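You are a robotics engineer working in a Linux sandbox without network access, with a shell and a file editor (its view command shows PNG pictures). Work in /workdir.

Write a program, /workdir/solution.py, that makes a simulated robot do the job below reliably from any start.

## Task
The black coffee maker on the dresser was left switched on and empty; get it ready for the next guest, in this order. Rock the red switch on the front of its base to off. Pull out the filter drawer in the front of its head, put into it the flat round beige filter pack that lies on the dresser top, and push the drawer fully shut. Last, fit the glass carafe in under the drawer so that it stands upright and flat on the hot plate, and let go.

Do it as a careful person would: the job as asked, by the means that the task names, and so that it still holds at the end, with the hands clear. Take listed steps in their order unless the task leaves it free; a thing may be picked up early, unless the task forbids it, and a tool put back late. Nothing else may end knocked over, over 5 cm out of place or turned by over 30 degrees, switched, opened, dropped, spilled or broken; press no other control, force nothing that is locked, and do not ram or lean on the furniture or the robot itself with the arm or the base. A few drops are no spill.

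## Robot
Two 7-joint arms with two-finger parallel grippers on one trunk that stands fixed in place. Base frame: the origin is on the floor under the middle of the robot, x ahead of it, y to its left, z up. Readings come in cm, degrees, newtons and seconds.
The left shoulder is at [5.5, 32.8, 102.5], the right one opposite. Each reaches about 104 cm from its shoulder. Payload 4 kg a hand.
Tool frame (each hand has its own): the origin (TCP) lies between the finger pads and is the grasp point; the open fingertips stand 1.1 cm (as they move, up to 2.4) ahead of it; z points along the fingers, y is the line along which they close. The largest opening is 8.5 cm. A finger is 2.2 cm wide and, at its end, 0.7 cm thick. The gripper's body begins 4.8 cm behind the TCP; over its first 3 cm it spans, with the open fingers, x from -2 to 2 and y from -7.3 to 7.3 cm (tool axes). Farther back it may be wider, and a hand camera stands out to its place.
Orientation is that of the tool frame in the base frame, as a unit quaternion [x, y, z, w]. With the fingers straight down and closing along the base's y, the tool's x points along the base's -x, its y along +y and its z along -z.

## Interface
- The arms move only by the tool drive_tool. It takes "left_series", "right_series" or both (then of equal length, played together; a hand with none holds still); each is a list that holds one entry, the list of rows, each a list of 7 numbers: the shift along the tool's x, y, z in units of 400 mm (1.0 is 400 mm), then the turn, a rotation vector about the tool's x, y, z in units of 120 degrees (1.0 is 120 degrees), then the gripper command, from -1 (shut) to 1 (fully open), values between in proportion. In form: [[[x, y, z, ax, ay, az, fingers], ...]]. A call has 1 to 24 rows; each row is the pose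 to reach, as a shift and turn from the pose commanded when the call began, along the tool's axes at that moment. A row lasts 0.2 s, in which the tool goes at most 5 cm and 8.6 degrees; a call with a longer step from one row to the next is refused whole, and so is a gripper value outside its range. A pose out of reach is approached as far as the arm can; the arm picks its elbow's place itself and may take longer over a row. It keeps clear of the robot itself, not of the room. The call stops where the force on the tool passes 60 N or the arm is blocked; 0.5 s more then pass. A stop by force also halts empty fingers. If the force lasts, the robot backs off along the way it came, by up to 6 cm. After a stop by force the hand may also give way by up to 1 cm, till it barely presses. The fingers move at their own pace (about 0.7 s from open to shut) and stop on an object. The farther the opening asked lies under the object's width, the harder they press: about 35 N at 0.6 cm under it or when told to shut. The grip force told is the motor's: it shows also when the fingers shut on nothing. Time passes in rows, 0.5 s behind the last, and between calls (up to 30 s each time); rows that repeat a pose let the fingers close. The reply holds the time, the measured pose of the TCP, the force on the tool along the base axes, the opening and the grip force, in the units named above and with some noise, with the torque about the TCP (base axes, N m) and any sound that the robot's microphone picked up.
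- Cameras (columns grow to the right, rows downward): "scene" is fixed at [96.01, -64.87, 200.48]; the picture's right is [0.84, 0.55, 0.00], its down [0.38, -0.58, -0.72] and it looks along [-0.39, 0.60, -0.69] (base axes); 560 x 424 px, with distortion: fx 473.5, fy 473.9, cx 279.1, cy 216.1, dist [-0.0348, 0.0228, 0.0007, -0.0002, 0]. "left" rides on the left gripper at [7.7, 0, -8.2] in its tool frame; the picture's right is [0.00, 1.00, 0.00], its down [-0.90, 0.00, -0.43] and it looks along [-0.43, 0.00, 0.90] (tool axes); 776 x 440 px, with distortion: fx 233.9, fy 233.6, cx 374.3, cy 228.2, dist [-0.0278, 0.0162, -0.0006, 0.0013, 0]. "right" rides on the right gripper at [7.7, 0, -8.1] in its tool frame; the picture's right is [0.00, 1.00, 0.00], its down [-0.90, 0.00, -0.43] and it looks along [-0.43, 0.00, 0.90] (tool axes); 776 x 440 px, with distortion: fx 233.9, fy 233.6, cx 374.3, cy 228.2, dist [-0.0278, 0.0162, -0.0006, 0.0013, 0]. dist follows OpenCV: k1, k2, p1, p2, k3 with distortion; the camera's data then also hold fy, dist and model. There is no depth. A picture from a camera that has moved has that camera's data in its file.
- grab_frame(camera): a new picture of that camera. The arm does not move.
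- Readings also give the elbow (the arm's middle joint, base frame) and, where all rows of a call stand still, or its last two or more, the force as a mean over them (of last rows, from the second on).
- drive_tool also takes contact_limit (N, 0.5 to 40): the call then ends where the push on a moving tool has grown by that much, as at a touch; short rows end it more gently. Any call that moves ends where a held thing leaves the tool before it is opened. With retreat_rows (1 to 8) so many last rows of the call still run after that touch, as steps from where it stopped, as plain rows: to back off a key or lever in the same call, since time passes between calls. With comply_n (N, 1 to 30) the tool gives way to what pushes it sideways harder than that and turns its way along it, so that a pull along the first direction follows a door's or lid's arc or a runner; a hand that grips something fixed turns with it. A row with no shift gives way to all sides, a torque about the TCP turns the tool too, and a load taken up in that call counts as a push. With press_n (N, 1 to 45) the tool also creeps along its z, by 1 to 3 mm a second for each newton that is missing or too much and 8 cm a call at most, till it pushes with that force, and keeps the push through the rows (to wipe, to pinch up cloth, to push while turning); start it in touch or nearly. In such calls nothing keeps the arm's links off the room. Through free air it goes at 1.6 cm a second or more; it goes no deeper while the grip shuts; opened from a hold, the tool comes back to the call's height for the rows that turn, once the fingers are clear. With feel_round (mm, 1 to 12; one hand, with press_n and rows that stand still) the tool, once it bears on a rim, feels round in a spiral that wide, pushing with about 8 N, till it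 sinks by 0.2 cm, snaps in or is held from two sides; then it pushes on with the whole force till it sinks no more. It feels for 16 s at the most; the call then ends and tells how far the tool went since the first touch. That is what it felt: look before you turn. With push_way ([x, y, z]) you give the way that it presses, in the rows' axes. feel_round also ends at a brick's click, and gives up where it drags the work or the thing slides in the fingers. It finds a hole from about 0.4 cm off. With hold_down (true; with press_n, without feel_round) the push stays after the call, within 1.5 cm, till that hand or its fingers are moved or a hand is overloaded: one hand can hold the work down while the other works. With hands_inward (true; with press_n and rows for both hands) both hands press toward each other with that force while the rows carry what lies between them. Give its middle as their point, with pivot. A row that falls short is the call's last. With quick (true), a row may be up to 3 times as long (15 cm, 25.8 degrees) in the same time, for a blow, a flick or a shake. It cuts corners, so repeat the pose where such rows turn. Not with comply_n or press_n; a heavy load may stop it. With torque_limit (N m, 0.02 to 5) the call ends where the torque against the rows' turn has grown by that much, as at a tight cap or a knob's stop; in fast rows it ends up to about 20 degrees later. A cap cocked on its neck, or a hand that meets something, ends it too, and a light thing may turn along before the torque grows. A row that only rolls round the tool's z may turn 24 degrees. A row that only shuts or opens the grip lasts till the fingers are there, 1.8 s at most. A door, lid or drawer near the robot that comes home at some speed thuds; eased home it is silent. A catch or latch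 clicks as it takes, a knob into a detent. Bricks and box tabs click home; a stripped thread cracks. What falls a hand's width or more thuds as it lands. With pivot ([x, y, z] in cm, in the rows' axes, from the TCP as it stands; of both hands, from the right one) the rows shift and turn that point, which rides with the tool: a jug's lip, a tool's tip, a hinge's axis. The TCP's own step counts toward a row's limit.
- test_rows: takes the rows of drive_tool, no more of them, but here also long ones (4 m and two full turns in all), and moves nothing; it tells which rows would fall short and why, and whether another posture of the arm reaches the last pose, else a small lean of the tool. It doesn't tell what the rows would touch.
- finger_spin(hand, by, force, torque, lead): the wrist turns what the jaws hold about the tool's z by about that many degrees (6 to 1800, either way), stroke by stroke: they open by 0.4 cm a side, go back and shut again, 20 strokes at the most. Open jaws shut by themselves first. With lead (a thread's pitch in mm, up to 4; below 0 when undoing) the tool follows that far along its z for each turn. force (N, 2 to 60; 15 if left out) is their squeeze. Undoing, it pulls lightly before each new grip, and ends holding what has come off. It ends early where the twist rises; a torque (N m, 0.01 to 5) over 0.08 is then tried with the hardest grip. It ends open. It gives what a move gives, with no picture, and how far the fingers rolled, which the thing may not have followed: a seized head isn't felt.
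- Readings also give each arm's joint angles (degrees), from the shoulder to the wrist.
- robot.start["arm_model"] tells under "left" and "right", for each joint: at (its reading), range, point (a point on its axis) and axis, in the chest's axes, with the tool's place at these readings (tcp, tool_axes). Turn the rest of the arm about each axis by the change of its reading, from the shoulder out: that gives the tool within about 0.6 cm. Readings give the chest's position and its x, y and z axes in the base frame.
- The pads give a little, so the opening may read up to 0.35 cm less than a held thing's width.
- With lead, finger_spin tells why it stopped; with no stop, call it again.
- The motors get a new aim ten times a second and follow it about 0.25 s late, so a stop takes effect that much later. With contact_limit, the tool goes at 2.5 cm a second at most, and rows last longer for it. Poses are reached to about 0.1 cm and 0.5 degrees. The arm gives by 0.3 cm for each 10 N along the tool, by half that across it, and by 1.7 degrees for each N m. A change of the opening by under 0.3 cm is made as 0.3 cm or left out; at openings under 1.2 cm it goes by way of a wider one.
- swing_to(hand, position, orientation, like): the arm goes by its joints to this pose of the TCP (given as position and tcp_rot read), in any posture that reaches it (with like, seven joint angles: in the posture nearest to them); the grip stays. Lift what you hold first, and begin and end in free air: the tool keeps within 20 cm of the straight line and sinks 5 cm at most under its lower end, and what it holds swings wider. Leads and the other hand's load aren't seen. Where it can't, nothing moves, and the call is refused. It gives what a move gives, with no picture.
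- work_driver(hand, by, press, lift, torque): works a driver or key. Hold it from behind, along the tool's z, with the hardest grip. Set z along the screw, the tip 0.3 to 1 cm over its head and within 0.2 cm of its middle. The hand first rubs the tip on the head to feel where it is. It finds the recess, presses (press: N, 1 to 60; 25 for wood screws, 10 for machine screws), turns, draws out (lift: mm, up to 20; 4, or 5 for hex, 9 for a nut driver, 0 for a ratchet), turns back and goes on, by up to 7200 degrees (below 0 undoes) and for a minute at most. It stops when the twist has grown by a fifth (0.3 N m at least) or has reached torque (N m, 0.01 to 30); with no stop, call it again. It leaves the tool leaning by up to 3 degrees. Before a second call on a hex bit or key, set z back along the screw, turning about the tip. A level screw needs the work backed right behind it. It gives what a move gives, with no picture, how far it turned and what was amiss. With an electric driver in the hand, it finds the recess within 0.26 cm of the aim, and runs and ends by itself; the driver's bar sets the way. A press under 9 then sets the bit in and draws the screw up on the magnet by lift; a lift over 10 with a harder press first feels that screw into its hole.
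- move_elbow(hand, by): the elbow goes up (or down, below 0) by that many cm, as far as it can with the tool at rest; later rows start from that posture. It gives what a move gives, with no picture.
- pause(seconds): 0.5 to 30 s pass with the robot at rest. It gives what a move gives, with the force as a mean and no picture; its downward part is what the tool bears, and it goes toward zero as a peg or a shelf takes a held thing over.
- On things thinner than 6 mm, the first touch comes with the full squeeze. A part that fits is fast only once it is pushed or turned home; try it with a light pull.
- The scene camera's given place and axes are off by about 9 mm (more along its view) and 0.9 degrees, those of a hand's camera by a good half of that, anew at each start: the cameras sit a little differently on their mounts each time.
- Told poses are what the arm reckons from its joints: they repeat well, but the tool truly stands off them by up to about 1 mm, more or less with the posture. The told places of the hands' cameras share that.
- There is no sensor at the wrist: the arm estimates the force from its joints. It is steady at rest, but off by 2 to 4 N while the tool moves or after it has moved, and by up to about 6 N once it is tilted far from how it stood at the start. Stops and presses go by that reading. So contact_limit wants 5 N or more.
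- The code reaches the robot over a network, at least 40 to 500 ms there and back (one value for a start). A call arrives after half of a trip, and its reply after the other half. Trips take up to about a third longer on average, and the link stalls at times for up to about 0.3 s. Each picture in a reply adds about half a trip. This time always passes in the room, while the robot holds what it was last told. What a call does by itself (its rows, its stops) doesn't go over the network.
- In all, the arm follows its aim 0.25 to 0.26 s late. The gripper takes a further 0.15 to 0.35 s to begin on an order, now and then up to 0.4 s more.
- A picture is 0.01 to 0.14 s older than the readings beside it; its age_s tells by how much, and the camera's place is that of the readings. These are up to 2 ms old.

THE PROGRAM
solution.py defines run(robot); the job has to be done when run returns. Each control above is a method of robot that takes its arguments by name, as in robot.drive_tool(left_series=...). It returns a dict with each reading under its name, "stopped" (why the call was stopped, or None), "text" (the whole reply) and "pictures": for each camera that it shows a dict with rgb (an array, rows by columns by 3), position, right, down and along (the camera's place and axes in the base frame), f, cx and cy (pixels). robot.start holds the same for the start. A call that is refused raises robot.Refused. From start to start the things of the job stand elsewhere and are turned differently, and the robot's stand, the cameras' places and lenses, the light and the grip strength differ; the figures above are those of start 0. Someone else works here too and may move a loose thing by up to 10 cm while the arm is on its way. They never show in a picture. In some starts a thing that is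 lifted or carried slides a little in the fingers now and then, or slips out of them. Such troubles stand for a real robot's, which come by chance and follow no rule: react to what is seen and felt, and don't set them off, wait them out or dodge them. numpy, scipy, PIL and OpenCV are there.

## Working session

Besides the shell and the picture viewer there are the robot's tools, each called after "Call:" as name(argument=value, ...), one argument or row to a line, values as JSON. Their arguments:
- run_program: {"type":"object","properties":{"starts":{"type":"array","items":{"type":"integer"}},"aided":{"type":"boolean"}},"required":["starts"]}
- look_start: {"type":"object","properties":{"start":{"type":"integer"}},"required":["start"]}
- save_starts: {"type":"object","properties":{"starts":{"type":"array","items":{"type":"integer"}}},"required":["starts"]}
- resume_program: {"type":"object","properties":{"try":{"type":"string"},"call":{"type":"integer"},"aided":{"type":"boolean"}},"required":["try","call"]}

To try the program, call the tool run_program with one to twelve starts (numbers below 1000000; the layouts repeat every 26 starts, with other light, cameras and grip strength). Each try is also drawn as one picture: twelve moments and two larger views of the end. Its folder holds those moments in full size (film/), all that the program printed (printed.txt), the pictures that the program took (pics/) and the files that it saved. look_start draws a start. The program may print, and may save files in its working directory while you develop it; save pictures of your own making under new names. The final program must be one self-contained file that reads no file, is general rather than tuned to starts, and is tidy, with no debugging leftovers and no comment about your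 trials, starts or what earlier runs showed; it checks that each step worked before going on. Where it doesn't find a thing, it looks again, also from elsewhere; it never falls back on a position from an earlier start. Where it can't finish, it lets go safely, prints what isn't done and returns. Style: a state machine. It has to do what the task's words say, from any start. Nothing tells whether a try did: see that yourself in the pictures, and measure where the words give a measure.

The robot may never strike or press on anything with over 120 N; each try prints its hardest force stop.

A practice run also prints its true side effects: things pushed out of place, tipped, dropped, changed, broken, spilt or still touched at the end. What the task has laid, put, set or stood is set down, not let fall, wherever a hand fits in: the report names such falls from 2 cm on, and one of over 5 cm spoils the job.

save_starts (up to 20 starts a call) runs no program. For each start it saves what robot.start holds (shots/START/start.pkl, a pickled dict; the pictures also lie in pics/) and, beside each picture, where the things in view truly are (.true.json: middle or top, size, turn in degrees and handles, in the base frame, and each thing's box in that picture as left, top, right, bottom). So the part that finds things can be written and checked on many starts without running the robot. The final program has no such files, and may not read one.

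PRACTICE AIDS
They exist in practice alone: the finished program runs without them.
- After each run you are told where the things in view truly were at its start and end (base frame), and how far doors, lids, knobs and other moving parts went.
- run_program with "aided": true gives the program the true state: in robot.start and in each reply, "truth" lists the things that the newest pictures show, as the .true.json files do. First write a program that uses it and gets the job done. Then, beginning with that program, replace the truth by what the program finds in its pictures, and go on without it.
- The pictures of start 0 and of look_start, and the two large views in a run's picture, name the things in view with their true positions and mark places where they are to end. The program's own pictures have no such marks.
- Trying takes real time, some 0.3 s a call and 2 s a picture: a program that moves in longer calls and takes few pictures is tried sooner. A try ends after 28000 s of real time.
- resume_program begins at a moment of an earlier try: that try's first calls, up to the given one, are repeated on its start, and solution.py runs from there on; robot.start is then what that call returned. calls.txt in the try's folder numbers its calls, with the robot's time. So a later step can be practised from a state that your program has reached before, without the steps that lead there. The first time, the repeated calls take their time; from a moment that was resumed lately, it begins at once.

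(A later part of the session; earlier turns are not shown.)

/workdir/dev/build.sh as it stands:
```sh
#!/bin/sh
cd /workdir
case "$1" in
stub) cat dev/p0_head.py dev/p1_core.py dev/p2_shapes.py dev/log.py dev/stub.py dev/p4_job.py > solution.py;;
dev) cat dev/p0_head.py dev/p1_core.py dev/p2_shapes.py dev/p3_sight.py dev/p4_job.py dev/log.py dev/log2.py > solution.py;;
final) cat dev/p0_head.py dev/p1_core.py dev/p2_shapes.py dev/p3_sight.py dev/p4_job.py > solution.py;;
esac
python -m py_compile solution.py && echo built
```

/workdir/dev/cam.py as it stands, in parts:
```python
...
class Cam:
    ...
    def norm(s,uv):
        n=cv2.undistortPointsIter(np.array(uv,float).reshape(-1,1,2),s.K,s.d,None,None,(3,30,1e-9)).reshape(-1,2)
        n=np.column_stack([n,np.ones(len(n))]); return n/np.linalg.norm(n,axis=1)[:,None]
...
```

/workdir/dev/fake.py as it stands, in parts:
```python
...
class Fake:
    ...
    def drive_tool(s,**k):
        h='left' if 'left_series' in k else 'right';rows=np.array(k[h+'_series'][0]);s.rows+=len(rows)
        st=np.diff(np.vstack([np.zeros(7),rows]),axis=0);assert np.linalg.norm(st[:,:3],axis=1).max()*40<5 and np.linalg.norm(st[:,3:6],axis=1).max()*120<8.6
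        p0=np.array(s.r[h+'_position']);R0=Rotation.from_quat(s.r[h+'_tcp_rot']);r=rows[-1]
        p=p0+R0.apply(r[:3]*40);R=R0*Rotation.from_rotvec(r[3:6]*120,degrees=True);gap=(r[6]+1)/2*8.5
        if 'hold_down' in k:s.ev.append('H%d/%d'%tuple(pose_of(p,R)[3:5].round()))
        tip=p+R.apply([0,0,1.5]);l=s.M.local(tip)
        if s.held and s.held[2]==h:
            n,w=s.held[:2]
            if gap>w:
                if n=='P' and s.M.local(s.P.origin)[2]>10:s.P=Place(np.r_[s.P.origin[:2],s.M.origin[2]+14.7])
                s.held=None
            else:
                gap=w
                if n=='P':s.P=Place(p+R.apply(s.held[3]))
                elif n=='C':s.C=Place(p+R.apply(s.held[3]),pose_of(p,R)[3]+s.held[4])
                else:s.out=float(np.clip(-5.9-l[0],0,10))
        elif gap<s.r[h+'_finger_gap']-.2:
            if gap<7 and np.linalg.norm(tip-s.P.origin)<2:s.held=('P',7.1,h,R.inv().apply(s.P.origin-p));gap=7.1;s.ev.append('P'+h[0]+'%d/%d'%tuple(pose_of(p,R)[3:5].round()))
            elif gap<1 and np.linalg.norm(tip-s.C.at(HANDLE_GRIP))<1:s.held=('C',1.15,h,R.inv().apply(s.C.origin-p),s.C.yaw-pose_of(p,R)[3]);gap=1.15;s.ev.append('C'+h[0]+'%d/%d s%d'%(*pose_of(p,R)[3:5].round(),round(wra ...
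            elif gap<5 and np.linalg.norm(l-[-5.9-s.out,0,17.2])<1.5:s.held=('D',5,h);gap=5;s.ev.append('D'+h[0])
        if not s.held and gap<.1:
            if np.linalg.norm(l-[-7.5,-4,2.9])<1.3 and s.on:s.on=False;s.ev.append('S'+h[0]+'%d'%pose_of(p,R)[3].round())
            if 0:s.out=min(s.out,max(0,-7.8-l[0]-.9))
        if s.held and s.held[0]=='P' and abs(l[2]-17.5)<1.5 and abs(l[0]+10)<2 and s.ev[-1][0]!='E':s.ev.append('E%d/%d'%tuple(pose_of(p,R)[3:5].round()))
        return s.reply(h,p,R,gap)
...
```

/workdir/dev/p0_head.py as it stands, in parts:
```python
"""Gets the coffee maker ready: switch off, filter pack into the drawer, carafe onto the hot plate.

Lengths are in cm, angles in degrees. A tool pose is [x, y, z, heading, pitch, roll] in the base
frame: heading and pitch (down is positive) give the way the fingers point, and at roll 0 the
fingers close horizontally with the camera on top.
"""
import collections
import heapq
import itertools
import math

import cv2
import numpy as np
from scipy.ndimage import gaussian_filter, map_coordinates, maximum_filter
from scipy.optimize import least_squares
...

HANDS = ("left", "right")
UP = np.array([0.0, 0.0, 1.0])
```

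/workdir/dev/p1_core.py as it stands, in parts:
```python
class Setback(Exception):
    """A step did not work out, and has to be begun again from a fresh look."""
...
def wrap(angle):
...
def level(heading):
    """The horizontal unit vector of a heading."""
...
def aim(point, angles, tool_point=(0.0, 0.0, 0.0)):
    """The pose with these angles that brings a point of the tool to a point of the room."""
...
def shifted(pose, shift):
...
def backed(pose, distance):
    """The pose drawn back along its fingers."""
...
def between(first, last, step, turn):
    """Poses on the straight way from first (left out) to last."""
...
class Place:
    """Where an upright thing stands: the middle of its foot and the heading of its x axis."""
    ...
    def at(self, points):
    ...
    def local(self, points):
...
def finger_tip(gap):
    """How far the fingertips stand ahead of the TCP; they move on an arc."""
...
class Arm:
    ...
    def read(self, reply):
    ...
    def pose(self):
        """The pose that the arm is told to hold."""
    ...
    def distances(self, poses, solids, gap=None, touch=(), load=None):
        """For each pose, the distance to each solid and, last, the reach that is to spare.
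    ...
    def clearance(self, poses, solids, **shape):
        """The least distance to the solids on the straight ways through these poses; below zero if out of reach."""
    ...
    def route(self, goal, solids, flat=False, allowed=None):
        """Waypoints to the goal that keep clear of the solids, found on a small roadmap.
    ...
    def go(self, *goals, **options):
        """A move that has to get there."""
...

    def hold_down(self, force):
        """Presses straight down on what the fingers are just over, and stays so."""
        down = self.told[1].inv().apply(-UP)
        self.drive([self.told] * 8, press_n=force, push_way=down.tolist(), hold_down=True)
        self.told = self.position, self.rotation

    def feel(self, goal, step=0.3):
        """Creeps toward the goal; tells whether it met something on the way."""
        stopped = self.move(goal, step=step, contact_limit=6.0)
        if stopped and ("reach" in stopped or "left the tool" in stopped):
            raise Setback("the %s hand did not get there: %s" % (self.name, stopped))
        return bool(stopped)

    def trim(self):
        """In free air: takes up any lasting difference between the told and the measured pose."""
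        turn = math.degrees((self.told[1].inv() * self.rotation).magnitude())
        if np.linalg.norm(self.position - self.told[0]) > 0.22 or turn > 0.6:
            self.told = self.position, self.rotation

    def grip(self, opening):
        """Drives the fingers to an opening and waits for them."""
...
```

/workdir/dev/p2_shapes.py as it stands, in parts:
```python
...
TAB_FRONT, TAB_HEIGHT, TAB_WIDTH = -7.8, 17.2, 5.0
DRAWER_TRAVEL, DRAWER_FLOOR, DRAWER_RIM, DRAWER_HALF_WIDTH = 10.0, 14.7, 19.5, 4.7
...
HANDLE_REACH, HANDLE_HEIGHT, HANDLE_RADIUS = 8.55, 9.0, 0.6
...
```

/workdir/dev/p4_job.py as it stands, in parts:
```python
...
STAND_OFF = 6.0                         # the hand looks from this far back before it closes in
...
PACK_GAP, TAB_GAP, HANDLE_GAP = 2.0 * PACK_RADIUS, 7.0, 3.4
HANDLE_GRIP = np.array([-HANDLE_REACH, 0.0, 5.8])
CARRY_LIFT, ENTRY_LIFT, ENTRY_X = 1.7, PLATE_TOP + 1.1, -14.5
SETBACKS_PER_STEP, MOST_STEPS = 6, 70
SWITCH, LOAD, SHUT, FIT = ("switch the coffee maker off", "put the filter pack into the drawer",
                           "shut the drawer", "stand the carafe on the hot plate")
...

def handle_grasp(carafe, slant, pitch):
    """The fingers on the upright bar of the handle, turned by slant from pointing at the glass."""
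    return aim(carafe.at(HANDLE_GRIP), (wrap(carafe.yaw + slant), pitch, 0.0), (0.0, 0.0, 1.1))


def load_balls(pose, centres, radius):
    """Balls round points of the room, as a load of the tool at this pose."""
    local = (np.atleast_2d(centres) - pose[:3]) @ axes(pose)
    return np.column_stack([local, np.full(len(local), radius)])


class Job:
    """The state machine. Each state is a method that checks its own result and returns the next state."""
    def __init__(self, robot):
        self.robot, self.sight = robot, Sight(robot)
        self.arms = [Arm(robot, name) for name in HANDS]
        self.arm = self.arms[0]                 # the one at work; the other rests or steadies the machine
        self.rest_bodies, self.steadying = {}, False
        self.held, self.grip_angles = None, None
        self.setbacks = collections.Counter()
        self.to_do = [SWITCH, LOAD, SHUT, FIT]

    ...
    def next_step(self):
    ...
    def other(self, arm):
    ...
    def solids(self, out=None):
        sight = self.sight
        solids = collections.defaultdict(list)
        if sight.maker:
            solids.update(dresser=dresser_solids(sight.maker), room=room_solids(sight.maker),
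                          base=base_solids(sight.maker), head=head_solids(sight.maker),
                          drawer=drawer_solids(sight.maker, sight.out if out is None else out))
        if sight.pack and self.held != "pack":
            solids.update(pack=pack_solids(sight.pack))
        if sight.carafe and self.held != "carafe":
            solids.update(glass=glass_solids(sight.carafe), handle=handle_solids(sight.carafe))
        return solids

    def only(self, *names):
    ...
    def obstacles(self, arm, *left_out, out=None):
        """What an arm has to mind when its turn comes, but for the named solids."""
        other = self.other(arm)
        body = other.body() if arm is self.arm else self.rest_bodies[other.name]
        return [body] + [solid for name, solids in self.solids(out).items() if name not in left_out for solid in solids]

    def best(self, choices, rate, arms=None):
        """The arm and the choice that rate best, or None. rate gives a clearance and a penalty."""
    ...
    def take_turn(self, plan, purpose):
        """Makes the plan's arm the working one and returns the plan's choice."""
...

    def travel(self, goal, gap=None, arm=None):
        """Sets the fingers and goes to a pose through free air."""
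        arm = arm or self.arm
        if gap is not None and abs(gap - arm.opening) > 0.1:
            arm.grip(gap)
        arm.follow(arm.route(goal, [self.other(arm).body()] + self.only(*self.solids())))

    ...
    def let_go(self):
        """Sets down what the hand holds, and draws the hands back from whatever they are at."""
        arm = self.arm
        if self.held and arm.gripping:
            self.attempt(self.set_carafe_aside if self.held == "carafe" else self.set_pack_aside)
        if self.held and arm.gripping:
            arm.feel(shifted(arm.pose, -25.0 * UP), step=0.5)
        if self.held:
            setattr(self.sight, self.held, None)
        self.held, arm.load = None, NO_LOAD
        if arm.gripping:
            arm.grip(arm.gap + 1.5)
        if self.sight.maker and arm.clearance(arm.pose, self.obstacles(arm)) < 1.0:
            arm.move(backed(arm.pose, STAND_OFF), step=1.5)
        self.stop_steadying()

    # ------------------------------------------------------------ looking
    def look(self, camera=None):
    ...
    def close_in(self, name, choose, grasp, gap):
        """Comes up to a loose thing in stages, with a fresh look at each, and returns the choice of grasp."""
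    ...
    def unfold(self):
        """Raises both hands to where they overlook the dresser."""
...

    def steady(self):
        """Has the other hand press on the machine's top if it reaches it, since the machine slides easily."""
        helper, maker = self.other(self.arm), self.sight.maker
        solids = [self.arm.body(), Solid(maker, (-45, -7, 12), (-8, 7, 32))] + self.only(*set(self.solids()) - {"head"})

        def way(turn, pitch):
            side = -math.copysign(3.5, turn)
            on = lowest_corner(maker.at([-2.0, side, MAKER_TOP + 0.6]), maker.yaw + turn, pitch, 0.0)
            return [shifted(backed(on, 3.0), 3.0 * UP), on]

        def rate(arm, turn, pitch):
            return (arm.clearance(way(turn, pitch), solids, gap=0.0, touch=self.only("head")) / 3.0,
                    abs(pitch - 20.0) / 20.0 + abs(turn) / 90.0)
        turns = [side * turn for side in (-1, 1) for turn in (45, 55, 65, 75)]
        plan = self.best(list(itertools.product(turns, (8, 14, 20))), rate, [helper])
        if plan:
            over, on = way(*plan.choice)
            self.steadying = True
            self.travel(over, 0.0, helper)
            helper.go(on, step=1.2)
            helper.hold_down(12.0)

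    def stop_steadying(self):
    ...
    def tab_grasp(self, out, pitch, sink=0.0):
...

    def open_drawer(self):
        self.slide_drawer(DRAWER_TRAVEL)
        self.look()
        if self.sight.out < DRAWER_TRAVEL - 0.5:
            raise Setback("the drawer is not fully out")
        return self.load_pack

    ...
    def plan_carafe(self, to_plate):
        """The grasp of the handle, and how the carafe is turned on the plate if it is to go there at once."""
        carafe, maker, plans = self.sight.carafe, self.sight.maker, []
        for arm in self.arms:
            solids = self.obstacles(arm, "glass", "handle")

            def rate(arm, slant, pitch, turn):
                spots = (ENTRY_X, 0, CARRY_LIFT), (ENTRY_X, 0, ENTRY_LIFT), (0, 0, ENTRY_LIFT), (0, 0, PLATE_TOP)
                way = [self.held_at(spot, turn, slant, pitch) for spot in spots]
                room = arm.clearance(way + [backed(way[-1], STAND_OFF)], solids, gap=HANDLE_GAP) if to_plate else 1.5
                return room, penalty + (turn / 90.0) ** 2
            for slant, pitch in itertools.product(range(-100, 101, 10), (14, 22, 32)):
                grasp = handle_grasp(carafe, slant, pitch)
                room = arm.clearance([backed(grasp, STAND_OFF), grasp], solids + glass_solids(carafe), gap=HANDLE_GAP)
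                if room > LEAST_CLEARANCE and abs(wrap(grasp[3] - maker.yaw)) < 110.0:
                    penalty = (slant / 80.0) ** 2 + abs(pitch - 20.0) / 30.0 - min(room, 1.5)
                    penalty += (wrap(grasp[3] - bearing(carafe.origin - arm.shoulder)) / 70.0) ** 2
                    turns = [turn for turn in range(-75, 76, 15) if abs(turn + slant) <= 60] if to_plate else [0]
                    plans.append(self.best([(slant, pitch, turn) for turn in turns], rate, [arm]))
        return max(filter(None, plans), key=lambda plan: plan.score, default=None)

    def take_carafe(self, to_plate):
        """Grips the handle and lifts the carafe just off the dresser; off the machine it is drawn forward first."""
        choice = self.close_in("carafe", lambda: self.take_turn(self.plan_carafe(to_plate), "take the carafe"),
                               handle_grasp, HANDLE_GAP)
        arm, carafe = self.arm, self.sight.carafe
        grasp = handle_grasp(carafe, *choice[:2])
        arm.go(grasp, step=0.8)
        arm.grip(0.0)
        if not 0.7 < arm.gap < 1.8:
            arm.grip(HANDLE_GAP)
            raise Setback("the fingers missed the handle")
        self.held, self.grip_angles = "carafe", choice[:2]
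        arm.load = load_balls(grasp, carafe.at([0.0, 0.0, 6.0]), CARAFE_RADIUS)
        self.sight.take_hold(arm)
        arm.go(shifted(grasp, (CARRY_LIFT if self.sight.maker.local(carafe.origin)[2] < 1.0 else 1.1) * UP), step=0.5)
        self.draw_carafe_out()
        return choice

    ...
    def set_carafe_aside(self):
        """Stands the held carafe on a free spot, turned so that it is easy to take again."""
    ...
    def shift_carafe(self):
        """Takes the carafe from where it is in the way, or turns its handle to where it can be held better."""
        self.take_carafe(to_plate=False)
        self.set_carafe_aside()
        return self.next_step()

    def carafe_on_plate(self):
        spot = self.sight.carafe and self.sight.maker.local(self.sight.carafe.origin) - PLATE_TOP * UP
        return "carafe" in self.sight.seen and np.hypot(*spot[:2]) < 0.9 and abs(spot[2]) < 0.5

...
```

```bash
cd /workdir && python - <<'EOF'
import re
p=open('dev/p4_job.py').read()
a=p.index('    def steady(self):'); b=p.index('    def open_drawer(self):')
p=p[:a]+'''    def tab_grasp(self, maker, out, pitch):
        return aim(maker.at([TAB_FRONT + 1.9 - out, 0.0, TAB_HEIGHT]), (maker.yaw, pitch, 0.0),
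                   (0.0, 0.0, finger_tip(TAB_WIDTH)))

    def slide_drawer(self, goal):
        """Takes the drawer by its tab and draws it to one of its stops, in stages, watching that the machine stays."""
        sight = self.sight

        def rate(arm, pitch):
            way = [self.tab_grasp(sight.maker, out, pitch) for out in (0.0, DRAWER_TRAVEL + STAND_OFF)]
            return arm.clearance(way, self.obstacles(arm, "drawer", "head"), gap=TAB_GAP), abs(pitch - 12.0) / 20.0
        pitch, = self.take_turn(self.best([(12,), (20,), (28,)], rate), "take the drawer's tab")
        arm = self.arm
        self.travel(self.tab_grasp(sight.maker, sight.out + STAND_OFF, pitch), TAB_GAP)
        self.look()
        stood = sight.maker
        arm.go(self.tab_grasp(stood, sight.out, pitch), step=1.5)
        arm.grip(0.0)
        if abs(arm.gap - TAB_WIDTH) > 0.6:
            raise Setback("the fingers missed the drawer's tab")
        stops = np.linspace(sight.out, goal + math.copysign(0.35, goal - 1.0), 4)
        for before, out in zip(stops, stops[1:]):
            # The machine is light: weight on the tab keeps it from sliding, but too much would tip it forward.
            weight = np.interp(out, (3.0, DRAWER_TRAVEL), (8.0, 3.0)) if out > before else 9.0
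            arm.bear_along(self.tab_grasp(stood, out, pitch), weight + self.extra_weight)
            sight.out = float(np.clip(out, 0.0, DRAWER_TRAVEL))
            self.look()
            slid = stood.local(sight.maker.origin)[0]
            if abs(slid) > 1.5:
                arm.go(shifted(arm.pose, -slid * level(stood.yaw)), step=0.5)
                sight.maker, self.extra_weight = stood, min(self.extra_weight + 2.0, 6.0)
                raise Setback("the machine slides instead of its drawer")
        arm.grip(TAB_GAP)
        arm.go(self.tab_grasp(stood, goal + STAND_OFF, pitch))
        arm.trim()

'''+p[b:]
p=p.replace('''        self.arm = self.arms[0]                 # the one at work; the other rests or steadies the machine
        self.rest_bodies, self.steadying = {}, False
''','''        self.arm = self.arms[0]                 # the one at work; the other rests
        self.rest_bodies, self.extra_weight = {}, 0.0
''')
p=p.replace("        self.stop_steadying()\n","")
p=p.replace('''    def travel(self, goal, gap=None, arm=None):
        """Sets the fingers and goes to a pose through free air."""
        arm = arm or self.arm
''','''    def travel(self, goal, gap=None):
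        """Sets the fingers and goes to a pose through free air."""
        arm = self.arm
''').replace("arm.route(goal, [self.other(arm).body()] + self.only(*self.solids()))","arm.route(goal, self.obstacles(arm))")
p=p.replace('''        other = self.other(arm)
        body = other.body() if arm is self.arm else self.rest_bodies[other.name]
        return [body] + [''','''        other = self.other(arm)
        body = other.body() if arm is self.arm else self.rest_bodies[other.name]
        return [body] + [''')
open('dev/p4_job.py','w').write(p)
c=open('dev/p1_core.py').read()
a=c.index('    def hold_down(self, force):'); b=c.index('    def feel(self')
c=c[:a]+'''    def bear_along(self, goal, force):
        """Goes level to the goal, bearing down with a force on what the hand holds."""
        down = self.told[1].inv().apply(-UP)
        self.go(np.r_[goal[:2], self.pose[2], goal[3:]], step=0.5, press_n=float(force), push_way=down.tolist())
        self.told = np.r_[self.told[0][:2], self.position[2]], self.told[1]

'''+c[b:]
c=c.replace("> 0.22 or turn > 0.6","> 0.13 or turn > 0.5")
open('dev/p1_core.py','w').write(c)
EOF
cat > dev/t6.py <<'EOF'
import sys; sys.argv=['x']; sys.path.insert(0,'/workdir/dev')
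from fake import *
r=Fake(19); J=r.job=Job(r); J.unfold(); J.look(); J.sight.pack=None
S=J.sight; car=S.carafe
print(S.maker.origin, S.maker.local(car.origin), car.yaw)
for arm in J.arms:
  for slant in (-100,-90,-80,70,80,90,100):
    for pitch in (14,22,32,42):
        g=handle_grasp(car,slant,pitch); way=np.vstack([between(backed(g,6),g,1.5,5),backed(g,6)])
        so=J.solids(); names=[n for n,v in so.items() if n!='handle' for _ in v]; d=arm.distances(way,[J.other(arm).body()]+[s for n,v in so.items() if n!='handle' for s in v],gap=HANDLE_GAP).min(0)
        names=['other']+names+['reach']
        if abs(wrap(g[3]))<125: print(arm.name,slant,pitch,round(g[3]),[(n,round(x,1)) for n,x in zip(names,d) if x<1])
EOF
python dev/t6.py
```

```text
[ 77.8   1.5 115. ] [-21.9146501  -15.21272075   0.        ] -157.0
left -100 14 103 [('dresser', np.float64(-0.6)), ('glass', np.float64(-4.0)), ('glass', np.float64(-3.4)), ('reach', np.float64(-39.0))]
left -100 22 103 [('dresser', np.float64(0.8)), ('glass', np.float64(-3.9)), ('glass', np.float64(-4.0)), ('reach', np.float64(-39.1))]
left -100 32 103 [('glass', np.float64(-1.0)), ('glass', np.float64(-2.9)), ('reach', np.float64(-38.5))]
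left -100 42 103 [('glass', np.float64(-0.6)), ('glass', np.float64(-0.8)), ('reach', np.float64(-37.4))]
left -90 14 113 [('dresser', np.float64(-2.8)), ('glass', np.float64(-6.8)), ('glass', np.float64(-6.3)), ('reach', np.float64(-41.5))]
left -90 22 113 [('dresser', np.float64(-0.8)), ('glass', np.float64(-4.5)), ('glass', np.float64(-6.8)), ('reach', np.float64(-41.5))]
left -90 32 113 [('glass', np.float64(-1.0)), ('glass', np.float64(-3.3)), ('reach', np.float64(-40.7))]
left -90 42 113 [('glass', np.float64(-0.2)), ('glass', np.float64(-0.0)), ('reach', np.float64(-39.3))]
left -80 14 123 [('dresser', np.float64(-4.0)), ('room', np.float64(-0.8)), ('glass', np.float64(-7.6)), ('glass', np.float64(-7.4)), ('reach', np.float64(-43.4))]
left -80 22 123 [('dresser', np.float64(-1.6)), ('glass', np.float64(-4.6)), ('glass', np.float64(-6.9)), ('reach', np.float64(-43.2))]
left -80 32 123 [('glass', np.float64(-1.1)), ('glass', np.float64(-3.4)), ('reach', np.float64(-42.3))]
left -80 42 123 [('glass', np.float64(0.4)), ('glass', np.float64(-0.1)), ('reach', np.float64(-40.7))]
left 70 14 -87 [('glass', np.float64(0.5))]
left 70 22 -87 [('glass', np.float64(0.5))]
left 70 32 -87 [('glass', np.float64(0.5))]
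left 70 42 -87 [('drawer', np.float64(-0.4)), ('glass', np.float64(0.5)), ('reach', np.float64(-5.2))]
left 80 14 -77 [('glass', np.float64(0.5))]
left 80 22 -77 [('glass', np.float64(0.5))]
left 80 32 -77 [('glass', np.float64(0.5))]
left 80 42 -77 [('glass', np.float64(0.4)), ('glass', np.float64(0.8))]
left 90 14 -67 [('glass', np.float64(-0.1)), ('glass', np.float64(0.5))]
left 90 22 -67 [('glass', np.float64(-0.2)), ('glass', np.float64(0.4))]
left 90 32 -67 [('glass', np.float64(-0.3)), ('glass', np.float64(0.2))]
left 90 42 -67 [('glass', np.float64(-0.2)), ('glass', np.float64(0.0))]
left 100 14 -57 [('glass', np.float64(-0.9)), ('glass', np.float64(-0.4))]
left 100 22 -57 [('glass', np.float64(-1.0)), ('glass', np.float64(-0.4))]
left 100 32 -57 [('glass', np.float64(-1.0)), ('glass', np.float64(-0.5))]
left 100 42 -57 [('glass', np.float64(-0.6)), ('glass', np.float64(-0.8))]
right -100 14 103 [('glass', np.float64(-0.9)), ('glass', np.float64(-0.4)), ('reach', np.float64(-6.1))]
right -100 22 103 [('glass', np.float64(-1.0)), ('glass', np.float64(-0.4)), ('reach', np.float64(-7.7))]
right -100 32 103 [('glass', np.float64(-1.0)), ('glass', np.float64(-0.5)), ('reach', np.float64(-8.8))]
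right -100 42 103 [('glass', np.float64(-0.6)), ('glass', np.float64(-0.8)), ('reach', np.float64(-10.2))]
right -90 14 113 [('dresser', np.float64(-3.0)), ('glass', np.float64(-0.1)), ('glass', np.float64(0.5)), ('reach', np.float64(-10.6))]
right -90 22 113 [('dresser', np.float64(-0.8)), ('glass', np.float64(-0.2)), ('glass', np.float64(0.4)), ('reach', np.float64(-11.7))]
right -90 32 113 [('glass', np.float64(-0.3)), ('glass', np.float64(0.2)), ('reach', np.float64(-12.9))]
right -90 42 113 [('glass', np.float64(-0.2)), ('glass', np.float64(0.0)), ('reach', np.float64(-14.0))]
right -80 14 123 [('dresser', np.float64(-3.8)), ('room', np.float64(-0.8)), ('glass', np.float64(0.5)), ('reach', np.float64(-15.5))]
right -80 22 123 [('dresser', np.float64(-1.7)), ('glass', np.float64(0.5)), ('reach', np.float64(-16.3))]
right -80 32 123 [('dresser', np.float64(0.9)), ('glass', np.float64(0.5)), ('reach', np.float64(-17.7))]
right -80 42 123 [('glass', np.float64(0.4)), ('glass', np.float64(0.8)), ('reach', np.float64(-19.0))]
right 70 14 -87 [('dresser', np.float64(0.9)), ('glass', np.float64(0.5)), ('reach', np.float64(-21.6))]
right 70 22 -87 [('glass', np.float64(0.5)), ('reach', np.float64(-22.5))]
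right 70 32 -87 [('glass', np.float64(0.5)), ('reach', np.float64(-22.5))]
right 70 42 -87 [('drawer', np.float64(-0.4)), ('glass', np.float64(0.5)), ('reach', np.float64(-22.5))]
right 80 14 -77 [('glass', np.float64(0.5)), ('reach', np.float64(-13.6))]
right 80 22 -77 [('glass', np.float64(0.5)), ('reach', np.float64(-14.6))]
right 80 32 -77 [('glass', np.float64(0.5)), ('reach', np.float64(-15.5))]
right 80 42 -77 [('glass', np.float64(0.4)), ('glass', np.float64(0.8)), ('reach', np.float64(-16.3))]
right 90 14 -67 [('glass', np.float64(-0.1)), ('glass', np.float64(0.5)), ('reach', np.float64(-8.8))]
right 90 22 -67 [('glass', np.float64(-0.2)), ('glass', np.float64(0.4)), ('reach', np.float64(-9.8))]
right 90 32 -67 [('glass', np.float64(-0.3)), ('glass', np.float64(0.2)), ('reach', np.float64(-11.2))]
right 90 42 -67 [('glass', np.float64(-0.2)), ('glass', np.float64(0.0)), ('reach', np.float64(-12.6))]
right 100 14 -57 [('glass', np.float64(-0.9)), ('glass', np.float64(-0.4))]
right 100 22 -57 [('glass', np.float64(-1.0)), ('glass', np.float64(-0.4))]
right 100 32 -57 [('glass', np.float64(-1.0)), ('glass', np.float64(-0.5)), ('reach', np.float64(-7.7))]
right 100 42 -57 [('glass', np.float64(-0.6)), ('glass', np.float64(-0.8)), ('reach', np.float64(-8.9))]
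```

```bash
cd /workdir && sed -i "s/        if 'hold_down' in k.*//" dev/fake.py && python dev/fake.py - 19 3 6 9 22
```

```text
19 [-15.   4.] [-22. -15.] -157 call3 Sl-10 Dl Pl-30/30 E-45/44 Dl y-157 | 23 looks 55s 2s shift_carafe: no hand has room to take the carafe / shift_carafe: no hand has room to take the carafe / shift_carafe: no hand has room to take the carafe / shift_carafe: no hand has room to take the carafe / shift_carafe: no hand has room to take the carafe / 
3 [-19.  10.] [  5. -18.] -83 call3 Sl0 Dl Pl-20/30 E-45/50 Dl Cl-3/22 s80 Cl-30/14 s30 y-30 | 34 looks 86s 3s 
6 [-16.   5.] [-20. -10.] 109 call3 Sl-40 Dl Pl-20/30 E-45/38 Dl calr3 Cr79/14 s-30 y0 | 35 looks 87s 2s 
9 [-13.   3.] [-22. -11.] 97 call3 Sl-30 Dl Pl-20/30 E-33/31 Dl calr2 Cr77/14 s-20 y30 | 34 looks 83s 3s 
22 [-14.  11.] [-15. -25.] 12 calr3 Sr-45 Dr Pr-15/30 E0/51 Dr Cr-23/32 s10 y30 | 31 looks 74s 3s 
```

```bash
cd /workdir && python - <<'EOF'
p=open('dev/p4_job.py').read()
p=p.replace('''        if sight.pack and self.held != "pack":''','''        if sight.pack and self.held != "pack" and LOAD in self.to_do:''')
open('dev/p4_job.py','w').write(p)
EOF
(python dev/fake.py - > /tmp/f0.txt; python dev/fake.py 1 > /tmp/f1.txt) & (python dev/fake.py 2 > /tmp/f2.txt; python dev/fake.py 10 > /tmp/f10.txt); wait; cut -c1-200 /tmp/f0.txt; for f in 1 2 10; do echo jit $f; awk -F'|' 'length($2)>24' /tmp/f$f.txt | cut -c1-330; done
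```

```text
0 [-14.   6.] [ -2. -26.] 51 call3 Sl0 Dl Pl-20/30 E-45/38 Dl calr3 Cr31/22 s-20 y0 | 35 looks 85s 3s 
1 [-17.   9.] [ -6. -27.] 1 call3 Sl0 Dl Pl-20/30 E-45/38 Dl Cl-19/22 s-20 y0 | 32 looks 76s 3s 
2 [-18.   7.] [  2. -25.] -31 call3 Sl0 Dl Pl-20/30 E-45/46 Dl Cl-31/22 s0 y0 | 32 looks 76s 3s 
3 [-19.  10.] [  5. -18.] -83 call3 Sl0 Dl Pl-20/30 E-45/50 Dl Cl-3/14 s80 y-30 | 31 looks 77s 2s 
4 [-17.   8.] [ -2. -32.] 78 call3 Sl0 Dl Pl-20/30 E-45/51 Dl calr2 Cr58/22 s-20 y0 | 34 looks 86s 3s 
5 [-18.   4.] [-21. -22.] -123 call3 Sl0 Dl Pl-20/30 E-45/40 Dl Cl-93/22 s30 y0 | 31 looks 76s 2s 
6 [-16.   5.] [-20. -10.] 109 call3 Sl-40 Dl Pl-20/30 E-45/38 Dl calr3 Cr89/22 s-20 y0 | 34 looks 87s 2s 
7 [-18.  10.] [-15. -25.] -105 call3 Sl0 Dl Pl-20/30 E-45/46 Dl Cl-75/22 s30 y0 | 32 looks 76s 2s 
8 [-14.   4.] [-17. -19.] -53 call3 Sl0 Dl Pl-30/30 E-45/44 Dl Cl-43/22 s10 y0 | 32 looks 74s 3s 
9 [-13.   3.] [-22. -11.] 97 call3 Sl-30 Dl Pl-20/30 E-33/31 Dl calr2 Cr77/22 s-20 y0 | 34 looks 85s 3s 
10 [-14.  10.] [ -4. -21.] 148 call3 Sl0 Dl Pl-20/30 E-45/50 Dl calr3 Cr68/14 s-80 y45 | 35 looks 85s 2s 
11 [-17.  10.] [-16. -22.] 57 call3 Sl0 Dl Pl-10/30 E-45/51 Dl calr2 Cr37/22 s-20 y0 | 34 looks 83s 3s 
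12 [-18.  11.] [-12. -28.] 45 call3 Sl0 Dl Pl-10/30 E-45/47 Dl calr2 Cr35/22 s-10 y0 | 34 looks 84s 3s 
13 [-18.   7.] [-18. -20.] 40 call3 Sl0 Dl Pl-20/30 E-45/46 Dl calr2 Cr30/22 s-10 y0 | 34 looks 82s 3s 
14 [-15.   3.] [-15. -21.] -27 call3 Sl0 Dl Pl-30/30 E-45/44 Dl Cl-37/22 s-10 y0 | 32 looks 74s 3s 
15 [-16.   5.] [-22. -25.] -93 call3 Sl0 Dl Pl-20/30 E-45/39 Dl Cl-73/22 s20 y0 | 32 looks 75s 3s 
16 [-14.   9.] [-15. -28.] 37 call3 Sl0 Dl Pl-20/30 E-45/51 Dl calr2 Cr27/22 s-10 y0 | 34 looks 83s 3s 
17 [-15.   9.] [-21. -21.] 113 call3 Sl0 Dl Pl-10/30 E-45/47 Dl calr2 Cr93/22 s-20 y14 | 33 looks 84s 2s 
18 [-17.  11.] [ -7. -34.] 25 call3 Sl0 Dl Pl-10/30 E-45/47 Dl calr2 Cr15/22 s-10 y0 | 34 looks 85s 3s 
19 [-15.   4.] [-22. -15.] -157 call3 Sl-10 Dl Pl-30/30 E-45/44 Dl Cl-87/22 s70 y-29 | 31 looks 77s 2s 
20 [-14.   6.] [-20. -24.] -77 call3 Sl0 Dl Pl-20/30 E-45/46 Dl Cl-57/22 s20 y0 | 32 looks 75s 3s 
21 [-12.  12.] [-10. -33.] -71 call3 Sl0 Dl Pl-10/30 E-45/51 Dl Cl-61/22 s10 y0 | 32 looks 76s 3s 
22 [-14.  11.] [-15. -25.] 12 calr3 Sr-45 Dr Pr-15/30 E0/51 Dr Cr-33/32 s0 y0 | 31 looks 75s 3s 
23 [-12.  10.] [-19. -36.] -127 call3 Sl0 Dl Pl-10/30 E-45/47 Dl Cl-87/22 s40 y0 | 32 looks 78s 2s 
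24 [-14.   8.] [ -1. -31.] -122 call3 Sl0 Dl Pl-20/30 E-45/39 Dl Cl-42/14 s80 y-45 | 31 looks 76s 2s 
25 [-13.  10.] [ -2. -32.] 94 call3 Sl0 Dl Pl-20/30 E-45/38 Dl calr3 Cr54/22 s-40 y15 | 34 looks 86s 2s 
jit 1
jit 2
jit 10
3 [-19.  10.] [ -3. -18.] -172 call3 Sl0 Dl Pl-20/30 E-45/50 Dl y-172 | 23 looks 54s 2s shift_carafe: no hand has room to take the carafe / shift_carafe: no hand has room to take the carafe / shift_carafe: no hand has room to take the carafe / shift_carafe: no hand has room to take the carafe / shift_carafe: no hand has room to 
5 [-18.   4.] [-23. -15.] 178 call3 Sl-10 Dl Pl-20/30 E-45/40 Dl y177 | 23 looks 55s 2s shift_carafe: no hand has room to take the carafe / shift_carafe: no hand has room to take the carafe / shift_carafe: no hand has room to take the carafe / shift_carafe: no hand has room to take the carafe / shift_carafe: no hand has room to 
14 [-15.   3.] [ -7. -27.] 157 call3 Sl0 Dl Pl-30/30 E-45/44 Dl y157 | 23 looks 55s 2s shift_carafe: no hand has room to take the carafe / shift_carafe: no hand has room to take the carafe / shift_carafe: no hand has room to take the carafe / shift_carafe: no hand has room to take the carafe / shift_carafe: no hand has room to t
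15 [-16.   5.] [-15. -28.] 159 call3 Sl0 Dl Pl-20/30 E-45/39 Dl y158 | 23 looks 54s 2s shift_carafe: no hand has room to take the carafe / shift_carafe: no hand has room to take the carafe / shift_carafe: no hand has room to take the carafe / shift_carafe: no hand has room to take the carafe / shift_carafe: no hand has room to t
16 [-14.   9.] [-19. -23.] -174 call3 Sl0 Dl Pl-20/30 E-45/51 Dl y-173 | 23 looks 54s 2s shift_carafe: no hand has room to take the carafe / shift_carafe: no hand has room to take the carafe / shift_carafe: no hand has room to take the carafe / shift_carafe: no hand has room to take the carafe / shift_carafe: no hand has room to
22 [-14.  11.] [-16. -32.] -163 calr3 Sr-45 Dr Pr-15/30 E0/51 Dr y-162 | 22 looks 54s 2s shift_carafe: no hand has room to take the carafe / shift_carafe: no hand has room to take the carafe / shift_carafe: no hand has room to take the carafe / shift_carafe: no hand has room to take the carafe / shift_carafe: no hand has room to
```

```bash
cd /workdir && python - <<'EOF'
p=open('dev/p4_job.py').read()
p=p.replace('''def load_balls(''','''def bar_grasp(carafe, turn, pitch):
    """The fingers on the top bar of the handle, reaching over the glass, with the carafe turned on its spot."""
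    bar = Place(carafe.origin, carafe.yaw + turn).at([1.3 - HANDLE_REACH, 0.0, HANDLE_HEIGHT])
    return aim(bar, (wrap(carafe.yaw + 180.0) + turn, pitch, 0.0), (0.0, 0.0, 1.4))


def load_balls(''')
p=p.replace('''        self.take_carafe(to_plate=False)
        self.set_carafe_aside()
        return self.next_step()
''','''        if self.sight.carafe and self.plan_carafe(to_plate=False) is None:
            return self.spin_carafe
        self.take_carafe(to_plate=False)
        self.set_carafe_aside()
        return self.next_step()

    def spin_carafe(self):
        """Turns the carafe on its spot when its handle points away from the robot."""
        def sweep(turn, pitch):
            return [bar_grasp(self.sight.carafe, part, pitch) for part in np.linspace(0.0, turn, 9)]

        def rate(arm, _, pitch, turn):
            carafe, way = self.sight.carafe, sweep(turn, pitch)
            handle = load_balls(way[0], carafe.at([-HANDLE_REACH, 0.0, 3.0]), 0.8)
            way = [backed(way[0], STAND_OFF)] + way + [backed(way[-1], STAND_OFF)]
            clearance = arm.clearance(way, self.obstacles(arm, "handle"), gap=HANDLE_GAP, load=handle)
            return clearance, abs(wrap(carafe.yaw + turn - self.sight.maker.yaw)) / 60.0
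        choices = list(itertools.product([0.0], (35, 45), (-80, -60, -40, 40, 60, 80)))
        _, pitch, turn = self.close_in("carafe", lambda: self.take_turn(self.best(choices, rate), "turn the carafe"),
                                       bar_grasp, HANDLE_GAP)
        arm, carafe, way = self.arm, self.sight.carafe, sweep(turn, pitch)
        self.grip_handle(way[0])
        arm.go(*way[1:], step=1.0, turn=4.0)
        arm.grip(HANDLE_GAP)
        self.sight.carafe = Place(carafe.origin, carafe.yaw + turn)
        arm.go(backed(way[-1], STAND_OFF), step=1.2)
        self.look()
        return self.next_step()
''')
p=p.replace('''        arm.go(grasp, step=0.8)
        arm.grip(0.0)
        if not 0.7 < arm.gap < 1.8:
            arm.grip(HANDLE_GAP)
            raise Setback("the fingers missed the handle")
''','''        self.grip_handle(grasp)
''')
p=p.replace('''    def take_carafe(self, to_plate):''','''    def grip_handle(self, grasp):
        self.arm.go(grasp, step=0.8)
        self.arm.grip(0.0)
        if not 0.7 < self.arm.gap < 1.8:
            self.arm.grip(HANDLE_GAP)
            raise Setback("the fingers missed the handle")

    def take_carafe(self, to_plate):''')
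open('dev/p4_job.py','w').write(p)
f=open('dev/fake.py').read()
f=f.replace("np.linalg.norm(tip-s.C.at(HANDLE_GRIP))<1:","min(np.linalg.norm(tip-s.C.at(HANDLE_GRIP)),np.linalg.norm(tip-s.C.at([-7.25,0,9])))<1:")
open('dev/fake.py','w').write(f)
EOF
(python dev/fake.py 10 3 5 14 15 16 22 > /tmp/f10.txt) & python dev/fake.py 12 > /tmp/f12.txt; wait;  cut -c1-250 /tmp/f10.txt; echo;  awk -F'|' 'length($2)>24' /tmp/f12.txt | cut -c1-330
```

```text
3 [-19.  10.] [ -3. -18.] -172 call3 Sl0 Dl Pl-20/30 E-45/50 Dl y-172 | 23 looks 54s 2s spin_carafe: no hand has room to turn the carafe / spin_carafe: no hand has room to turn the carafe / spin_carafe: no hand has room to turn the carafe / spin_cara
5 [-18.   4.] [-23. -15.] 178 call3 Sl-10 Dl Pl-20/30 E-45/40 Dl y177 | 23 looks 55s 2s spin_carafe: no hand has room to turn the carafe / spin_carafe: no hand has room to turn the carafe / spin_carafe: no hand has room to turn the carafe / spin_cara
14 [-15.   3.] [ -7. -27.] 157 call3 Sl0 Dl Pl-30/30 E-45/44 Dl y157 | 23 looks 55s 2s spin_carafe: no hand has room to turn the carafe / spin_carafe: no hand has room to turn the carafe / spin_carafe: no hand has room to turn the carafe / spin_caraf
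15 [-16.   5.] [-15. -28.] 159 call3 Sl0 Dl Pl-20/30 E-45/39 Dl y158 | 23 looks 54s 3s spin_carafe: no hand has room to turn the carafe / spin_carafe: no hand has room to turn the carafe / spin_carafe: no hand has room to turn the carafe / spin_caraf
16 [-14.   9.] [-19. -23.] -174 call3 Sl0 Dl Pl-20/30 E-45/51 Dl y-173 | 23 looks 54s 2s spin_carafe: no hand has room to turn the carafe / spin_carafe: no hand has room to turn the carafe / spin_carafe: no hand has room to turn the carafe / spin_car
22 [-14.  11.] [-16. -32.] -163 calr3 Sr-45 Dr Pr-15/30 E0/51 Dr y-162 | 22 looks 54s 2s spin_carafe: no hand has room to turn the carafe / spin_carafe: no hand has room to turn the carafe / spin_carafe: no hand has room to turn the carafe / spin_car

0 [-14.   6.] [ -4. -30.] 168 call3 Sl0 Dl Pl-20/30 E-45/38 Dl y167 | 23 looks 54s 2s spin_carafe: no hand has room to turn the carafe / spin_carafe: no hand has room to turn the carafe / spin_carafe: no hand has room to turn the carafe / spin_carafe: no hand has room to turn the carafe / spin_carafe: no hand has room to turn th
1 [-17.   9.] [ -6. -21.] -170 call3 Sl0 Dl Pl-20/30 E-45/38 Dl y-170 | 23 looks 54s 2s spin_carafe: no hand has room to turn the carafe / spin_carafe: no hand has room to turn the carafe / spin_carafe: no hand has room to turn the carafe / spin_carafe: no hand has room to turn the carafe / spin_carafe: no hand has room to turn 
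5 [-18.   4.] [-21. -26.] 171 call3 Sl0 Dl Pl-20/30 E-45/40 Dl y170 | 23 looks 54s 2s spin_carafe: no hand has room to turn the carafe / spin_carafe: no hand has room to turn the carafe / spin_carafe: no hand has room to turn the carafe / spin_carafe: no hand has room to turn the carafe / spin_carafe: no hand has room to turn th
10 [-14.  10.] [-13. -25.] -164 call3 Sl0 Dl Pl-20/30 E-45/50 Dl y-163 | 23 looks 54s 2s spin_carafe: no hand has room to turn the carafe / spin_carafe: no hand has room to turn the carafe / spin_carafe: no hand has room to turn the carafe / spin_carafe: no hand has room to turn the carafe / spin_carafe: no hand has room to turn
```

```bash
cd /workdir && python - <<'EOF'
p=open('dev/p4_job.py').read()
p=p.replace('''            way = [backed(way[0], STAND_OFF)] + way + [backed(way[-1], STAND_OFF)]
            clearance = arm.clearance(way, self.obstacles(arm, "handle"), gap=HANDLE_GAP, load=handle)
''','''            solids, ends = self.obstacles(arm, "handle"), [backed(way[0], STAND_OFF), backed(way[-1], STAND_OFF)]
            clearance = min(arm.clearance(way, solids, gap=HANDLE_GAP, load=handle),
                            arm.distances(ends, solids, gap=HANDLE_GAP).min())
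''')
open('dev/p4_job.py','w').write(p)
EOF
(python dev/fake.py 10 3 5 14 15 16 22 > /tmp/f10.txt) & python dev/fake.py 12 0 1 5 10 > /tmp/f12.txt; wait;  cut -c1-200 /tmp/f10.txt /tmp/f12.txt
```

```text
3 [-19.  10.] [ -3. -18.] -172 call3 Sl0 Dl Pl-20/30 E-45/50 Dl calr3 Cr8/45 s-180 Cr48/45 s-180 Cr-12/45 s-180 Cr48/45 s-180 Cr-12/45 s-180 Cr48/45 s-180 Cr-12/45 s-180 Cr48/45 s-180 Cr-12/45 s-180 C
5 [-18.   4.] [-23. -15.] 178 call3 Sl-10 Dl Pl-20/30 E-45/40 Dl Cl-2/45 s-180 calr2 Cr78/22 s-20 y15 | 38 looks 99s 3s 
14 [-15.   3.] [ -7. -27.] 157 call3 Sl0 Dl Pl-30/30 E-45/44 Dl calr3 Cr-23/45 s180 Cr37/45 s-180 Cr-23/45 s-180 Cr37/45 s-180 Cr-23/45 s-180 Cr37/45 s-180 Cr-23/45 s-180 Cr37/45 s-180 Cr-23/45 s-180 
15 [-16.   5.] [-15. -28.] 159 call3 Sl0 Dl Pl-20/30 E-45/39 Dl calr2 Cr-21/45 s-180 Cl-71/22 s50 y-14 | 37 looks 101s 3s 
16 [-14.   9.] [-19. -23.] -174 call3 Sl0 Dl Pl-20/30 E-45/51 Dl calr2 Cr6/45 s-180 Cl-74/22 s20 y0 | 38 looks 99s 3s 
22 [-14.  11.] [-16. -32.] -163 calr3 Sr-45 Dr Pr-15/30 E0/51 Dr Cr-28/45 s-180 Cr-128/22 s20 y0 | 34 looks 90s 3s 
0 [-14.   6.] [ -4. -30.] 168 call3 Sl0 Dl Pl-20/30 E-45/38 Dl y167 | 23 looks 54s 2s spin_carafe: no hand has room to turn the carafe / spin_carafe: no hand has room to turn the carafe / spin_carafe:
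1 [-17.   9.] [ -6. -21.] -170 call3 Sl0 Dl Pl-20/30 E-45/38 Dl y-170 | 23 looks 54s 2s spin_carafe: no hand has room to turn the carafe / spin_carafe: no hand has room to turn the carafe / spin_caraf
5 [-18.   4.] [-21. -26.] 171 call3 Sl0 Dl Pl-20/30 E-45/40 Dl calr2 Cr-9/45 s-180 Cl-89/22 s20 y0 | 38 looks 100s 4s 
10 [-14.  10.] [-13. -25.] -164 call3 Sl0 Dl Pl-20/30 E-45/50 Dl calr3 Cr16/45 s-180 Cl-74/22 s30 y0 | 38 looks 99s 3s 
```

```bash
cd /workdir && python - <<'EOF'
p=open('dev/p4_job.py').read()
a=p.index('def handle_grasp'); b=p.index('def load_balls(')
p=p[:a]+'''def handle_grasp(carafe, slant, pitch):
    """The fingers on the upright bar of the handle, turned by slant from pointing at the glass.

    At the slant OVER_GLASS they reach over the glass and take the handle's top bar instead.
    """
    grip = BAR_GRIP if slant == OVER_GLASS else HANDLE_GRIP
    return aim(carafe.at(grip), (wrap(carafe.yaw + slant), pitch, 0.0), (0.0, 0.0, 1.1))


'''+p[b:]
a=p.index('    def spin_carafe'); b=p.index('    def carafe_on_plate')
p=p[:a]+p[b:]
p=p.replace('''        if self.sight.carafe and self.plan_carafe(to_plate=False) is None:
            return self.spin_carafe
''','')
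a=p.index('    def grip_handle'); b=p.index('    def take_carafe')
p=p[:a]+p[b:]
p=p.replace('''        self.grip_handle(grasp)
''','''        arm.go(grasp, step=0.8)
        arm.grip(0.0)
        if not 0.7 < arm.gap < 1.8:
            arm.grip(HANDLE_GAP)
            raise Setback("the fingers missed the handle")
''')
p=p.replace('''HANDLE_GRIP = np.array([-HANDLE_REACH, 0.0, 5.8])
''','''HANDLE_GRIP, BAR_GRIP, OVER_GLASS = (-HANDLE_REACH, 0.0, 5.8), (1.3 - HANDLE_REACH, 0.0, HANDLE_HEIGHT), 180
''')
p=p.replace('''            for slant, pitch in itertools.product(range(-100, 101, 10), (14, 22, 32)):
''','''            grasps = list(itertools.product(range(-100, 101, 10), (14, 22, 32)))
            for slant, pitch in grasps + ([] if to_plate else [(OVER_GLASS, 35), (OVER_GLASS, 45)]):
''')
open('dev/p4_job.py','w').write(p)
EOF
(python dev/fake.py 10 3 5 14 15 16 22 > /tmp/f10.txt) & python dev/fake.py 12 0 1 5 10 > /tmp/f12.txt; wait;  cut -c1-200 /tmp/f10.txt /tmp/f12.txt
```

```text
3 [-19.  10.] [ -3. -18.] -172 call3 Sl0 Dl Pl-20/30 E-45/50 Dl calr3 Cr8/45 s-180 Cl-40/14 s80 y-30 | 38 looks 100s 3s 
5 [-18.   4.] [-23. -15.] 178 call3 Sl-10 Dl Pl-20/30 E-45/40 Dl Cl-2/45 s-180 calr2 Cr85/14 s-50 y30 | 37 looks 97s 3s 
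14 [-15.   3.] [ -7. -27.] 157 call3 Sl0 Dl Pl-30/30 E-45/44 Dl calr3 Cr-23/45 s180 Cl-60/22 s60 y-30 | 38 looks 101s 3s 
15 [-16.   5.] [-15. -28.] 159 call3 Sl0 Dl Pl-20/30 E-45/39 Dl calr2 Cr-21/45 s-180 Cl-80/22 s40 y-15 | 37 looks 100s 3s 
16 [-14.   9.] [-19. -23.] -174 call3 Sl0 Dl Pl-20/30 E-45/51 Dl calr2 Cr6/45 s-180 Cl-70/22 s20 y0 | 38 looks 98s 4s 
22 [-14.  11.] [-16. -32.] -163 calr3 Sr-45 Dr Pr-15/30 E0/51 Dr Cr-28/45 s-180 Cr15/22 s-30 y0 | 35 looks 96s 5s 
0 [-14.   6.] [ -4. -30.] 168 call3 Sl0 Dl Pl-20/30 E-45/38 Dl y167 | 23 looks 54s 2s shift_carafe: no hand has room to take the carafe / shift_carafe: no hand has room to take the carafe / shift_cara
1 [-17.   9.] [ -6. -21.] -170 call3 Sl0 Dl Pl-20/30 E-45/38 Dl calr3 Cr10/45 s-180 Cl-55/14 s80 y-45 | 38 looks 99s 3s 
5 [-18.   4.] [-21. -26.] 171 call3 Sl0 Dl Pl-20/30 E-45/40 Dl calr2 Cr-9/45 s-180 Cl-80/22 s40 y0 | 37 looks 101s 3s 
10 [-14.  10.] [-13. -25.] -164 call3 Sl0 Dl Pl-20/30 E-45/50 Dl calr3 Cr16/45 s-180 Cl-65/22 s40 y-15 | 38 looks 99s 3s 
```

```bash
cd /workdir && cat > dev/t6.py <<'EOF'
import sys; sys.argv=['x']; sys.path.insert(0,'/workdir/dev')
from fake import *
r=Fake(0,12); J=r.job=Job(r); J.unfold(); J.look(); J.sight.pack=None
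S=J.sight; car=S.carafe
print(S.maker.origin, S.maker.local(car.origin), car.yaw, [(a.shoulder,a.upper,a.fore,a.hand) for a in J.arms])
for arm in J.arms:
    for pitch in (25,30,35,40,45):
        g=handle_grasp(car,180,pitch); way=np.vstack([between(backed(g,6),g,1.5,5),backed(g,6)])
        so=J.solids(); names=[n for n,v in so.items() if n!='handle' for _ in v]; d=arm.distances(way,[J.other(arm).body()]+[s for n,v in so.items() if n!='handle' for s in v],gap=HANDLE_GAP).min(0)
        names=['other']+names+['reach']
        print(arm.name,pitch,round(g[3]),[(n,round(float(x),1)) for n,x in zip(names,d) if x<1])
EOF
python dev/t6.py
```

```text
[ 82.8   1.5 115. ] [ -3.62819328 -29.70339103   0.        ] 167.77997099351046 [(array([  5.49,  32.85, 102.48]), np.float64(42.08461714213401), np.float64(31.440709279531216), np.float64(30.950016155084633)), (array([  5.5 , -32.82, 102.48]), np.float64(42.081232158766454), np.float64(31.440826961134466), np.float64(30.95005977377103))]
left 25 -12 [('glass', 0.5), ('glass', -1.8), ('reach', -16.6)]
left 30 -12 [('glass', -0.8), ('reach', -18.6)]
left 35 -12 [('glass', 0.0), ('reach', -20.8)]
left 40 -12 [('glass', 0.3), ('reach', -23.0)]
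left 45 -12 [('glass', 0.6), ('reach', -25.4)]
right 25 -12 [('glass', 0.5), ('glass', -1.8)]
right 30 -12 [('glass', -0.8)]
right 35 -12 [('glass', 0.0)]
right 40 -12 [('glass', 0.3)]
right 45 -12 [('glass', 0.6), ('reach', -5.8)]
```

```bash
cd /workdir && sed -i 's/(OVER_GLASS, 35), (OVER_GLASS, 45)/(OVER_GLASS, 40), (OVER_GLASS, 46)/' dev/p4_job.py && python dev/fake.py 12 0 | cut -c1-200 && dev/build.sh stub
```

```text
0 [-14.   6.] [ -4. -30.] 168 call3 Sl0 Dl Pl-20/30 E-45/38 Dl calr3 Cr-12/40 s-180 Cr55/14 s-80 y45 | 39 looks 97s 3s 
built
```

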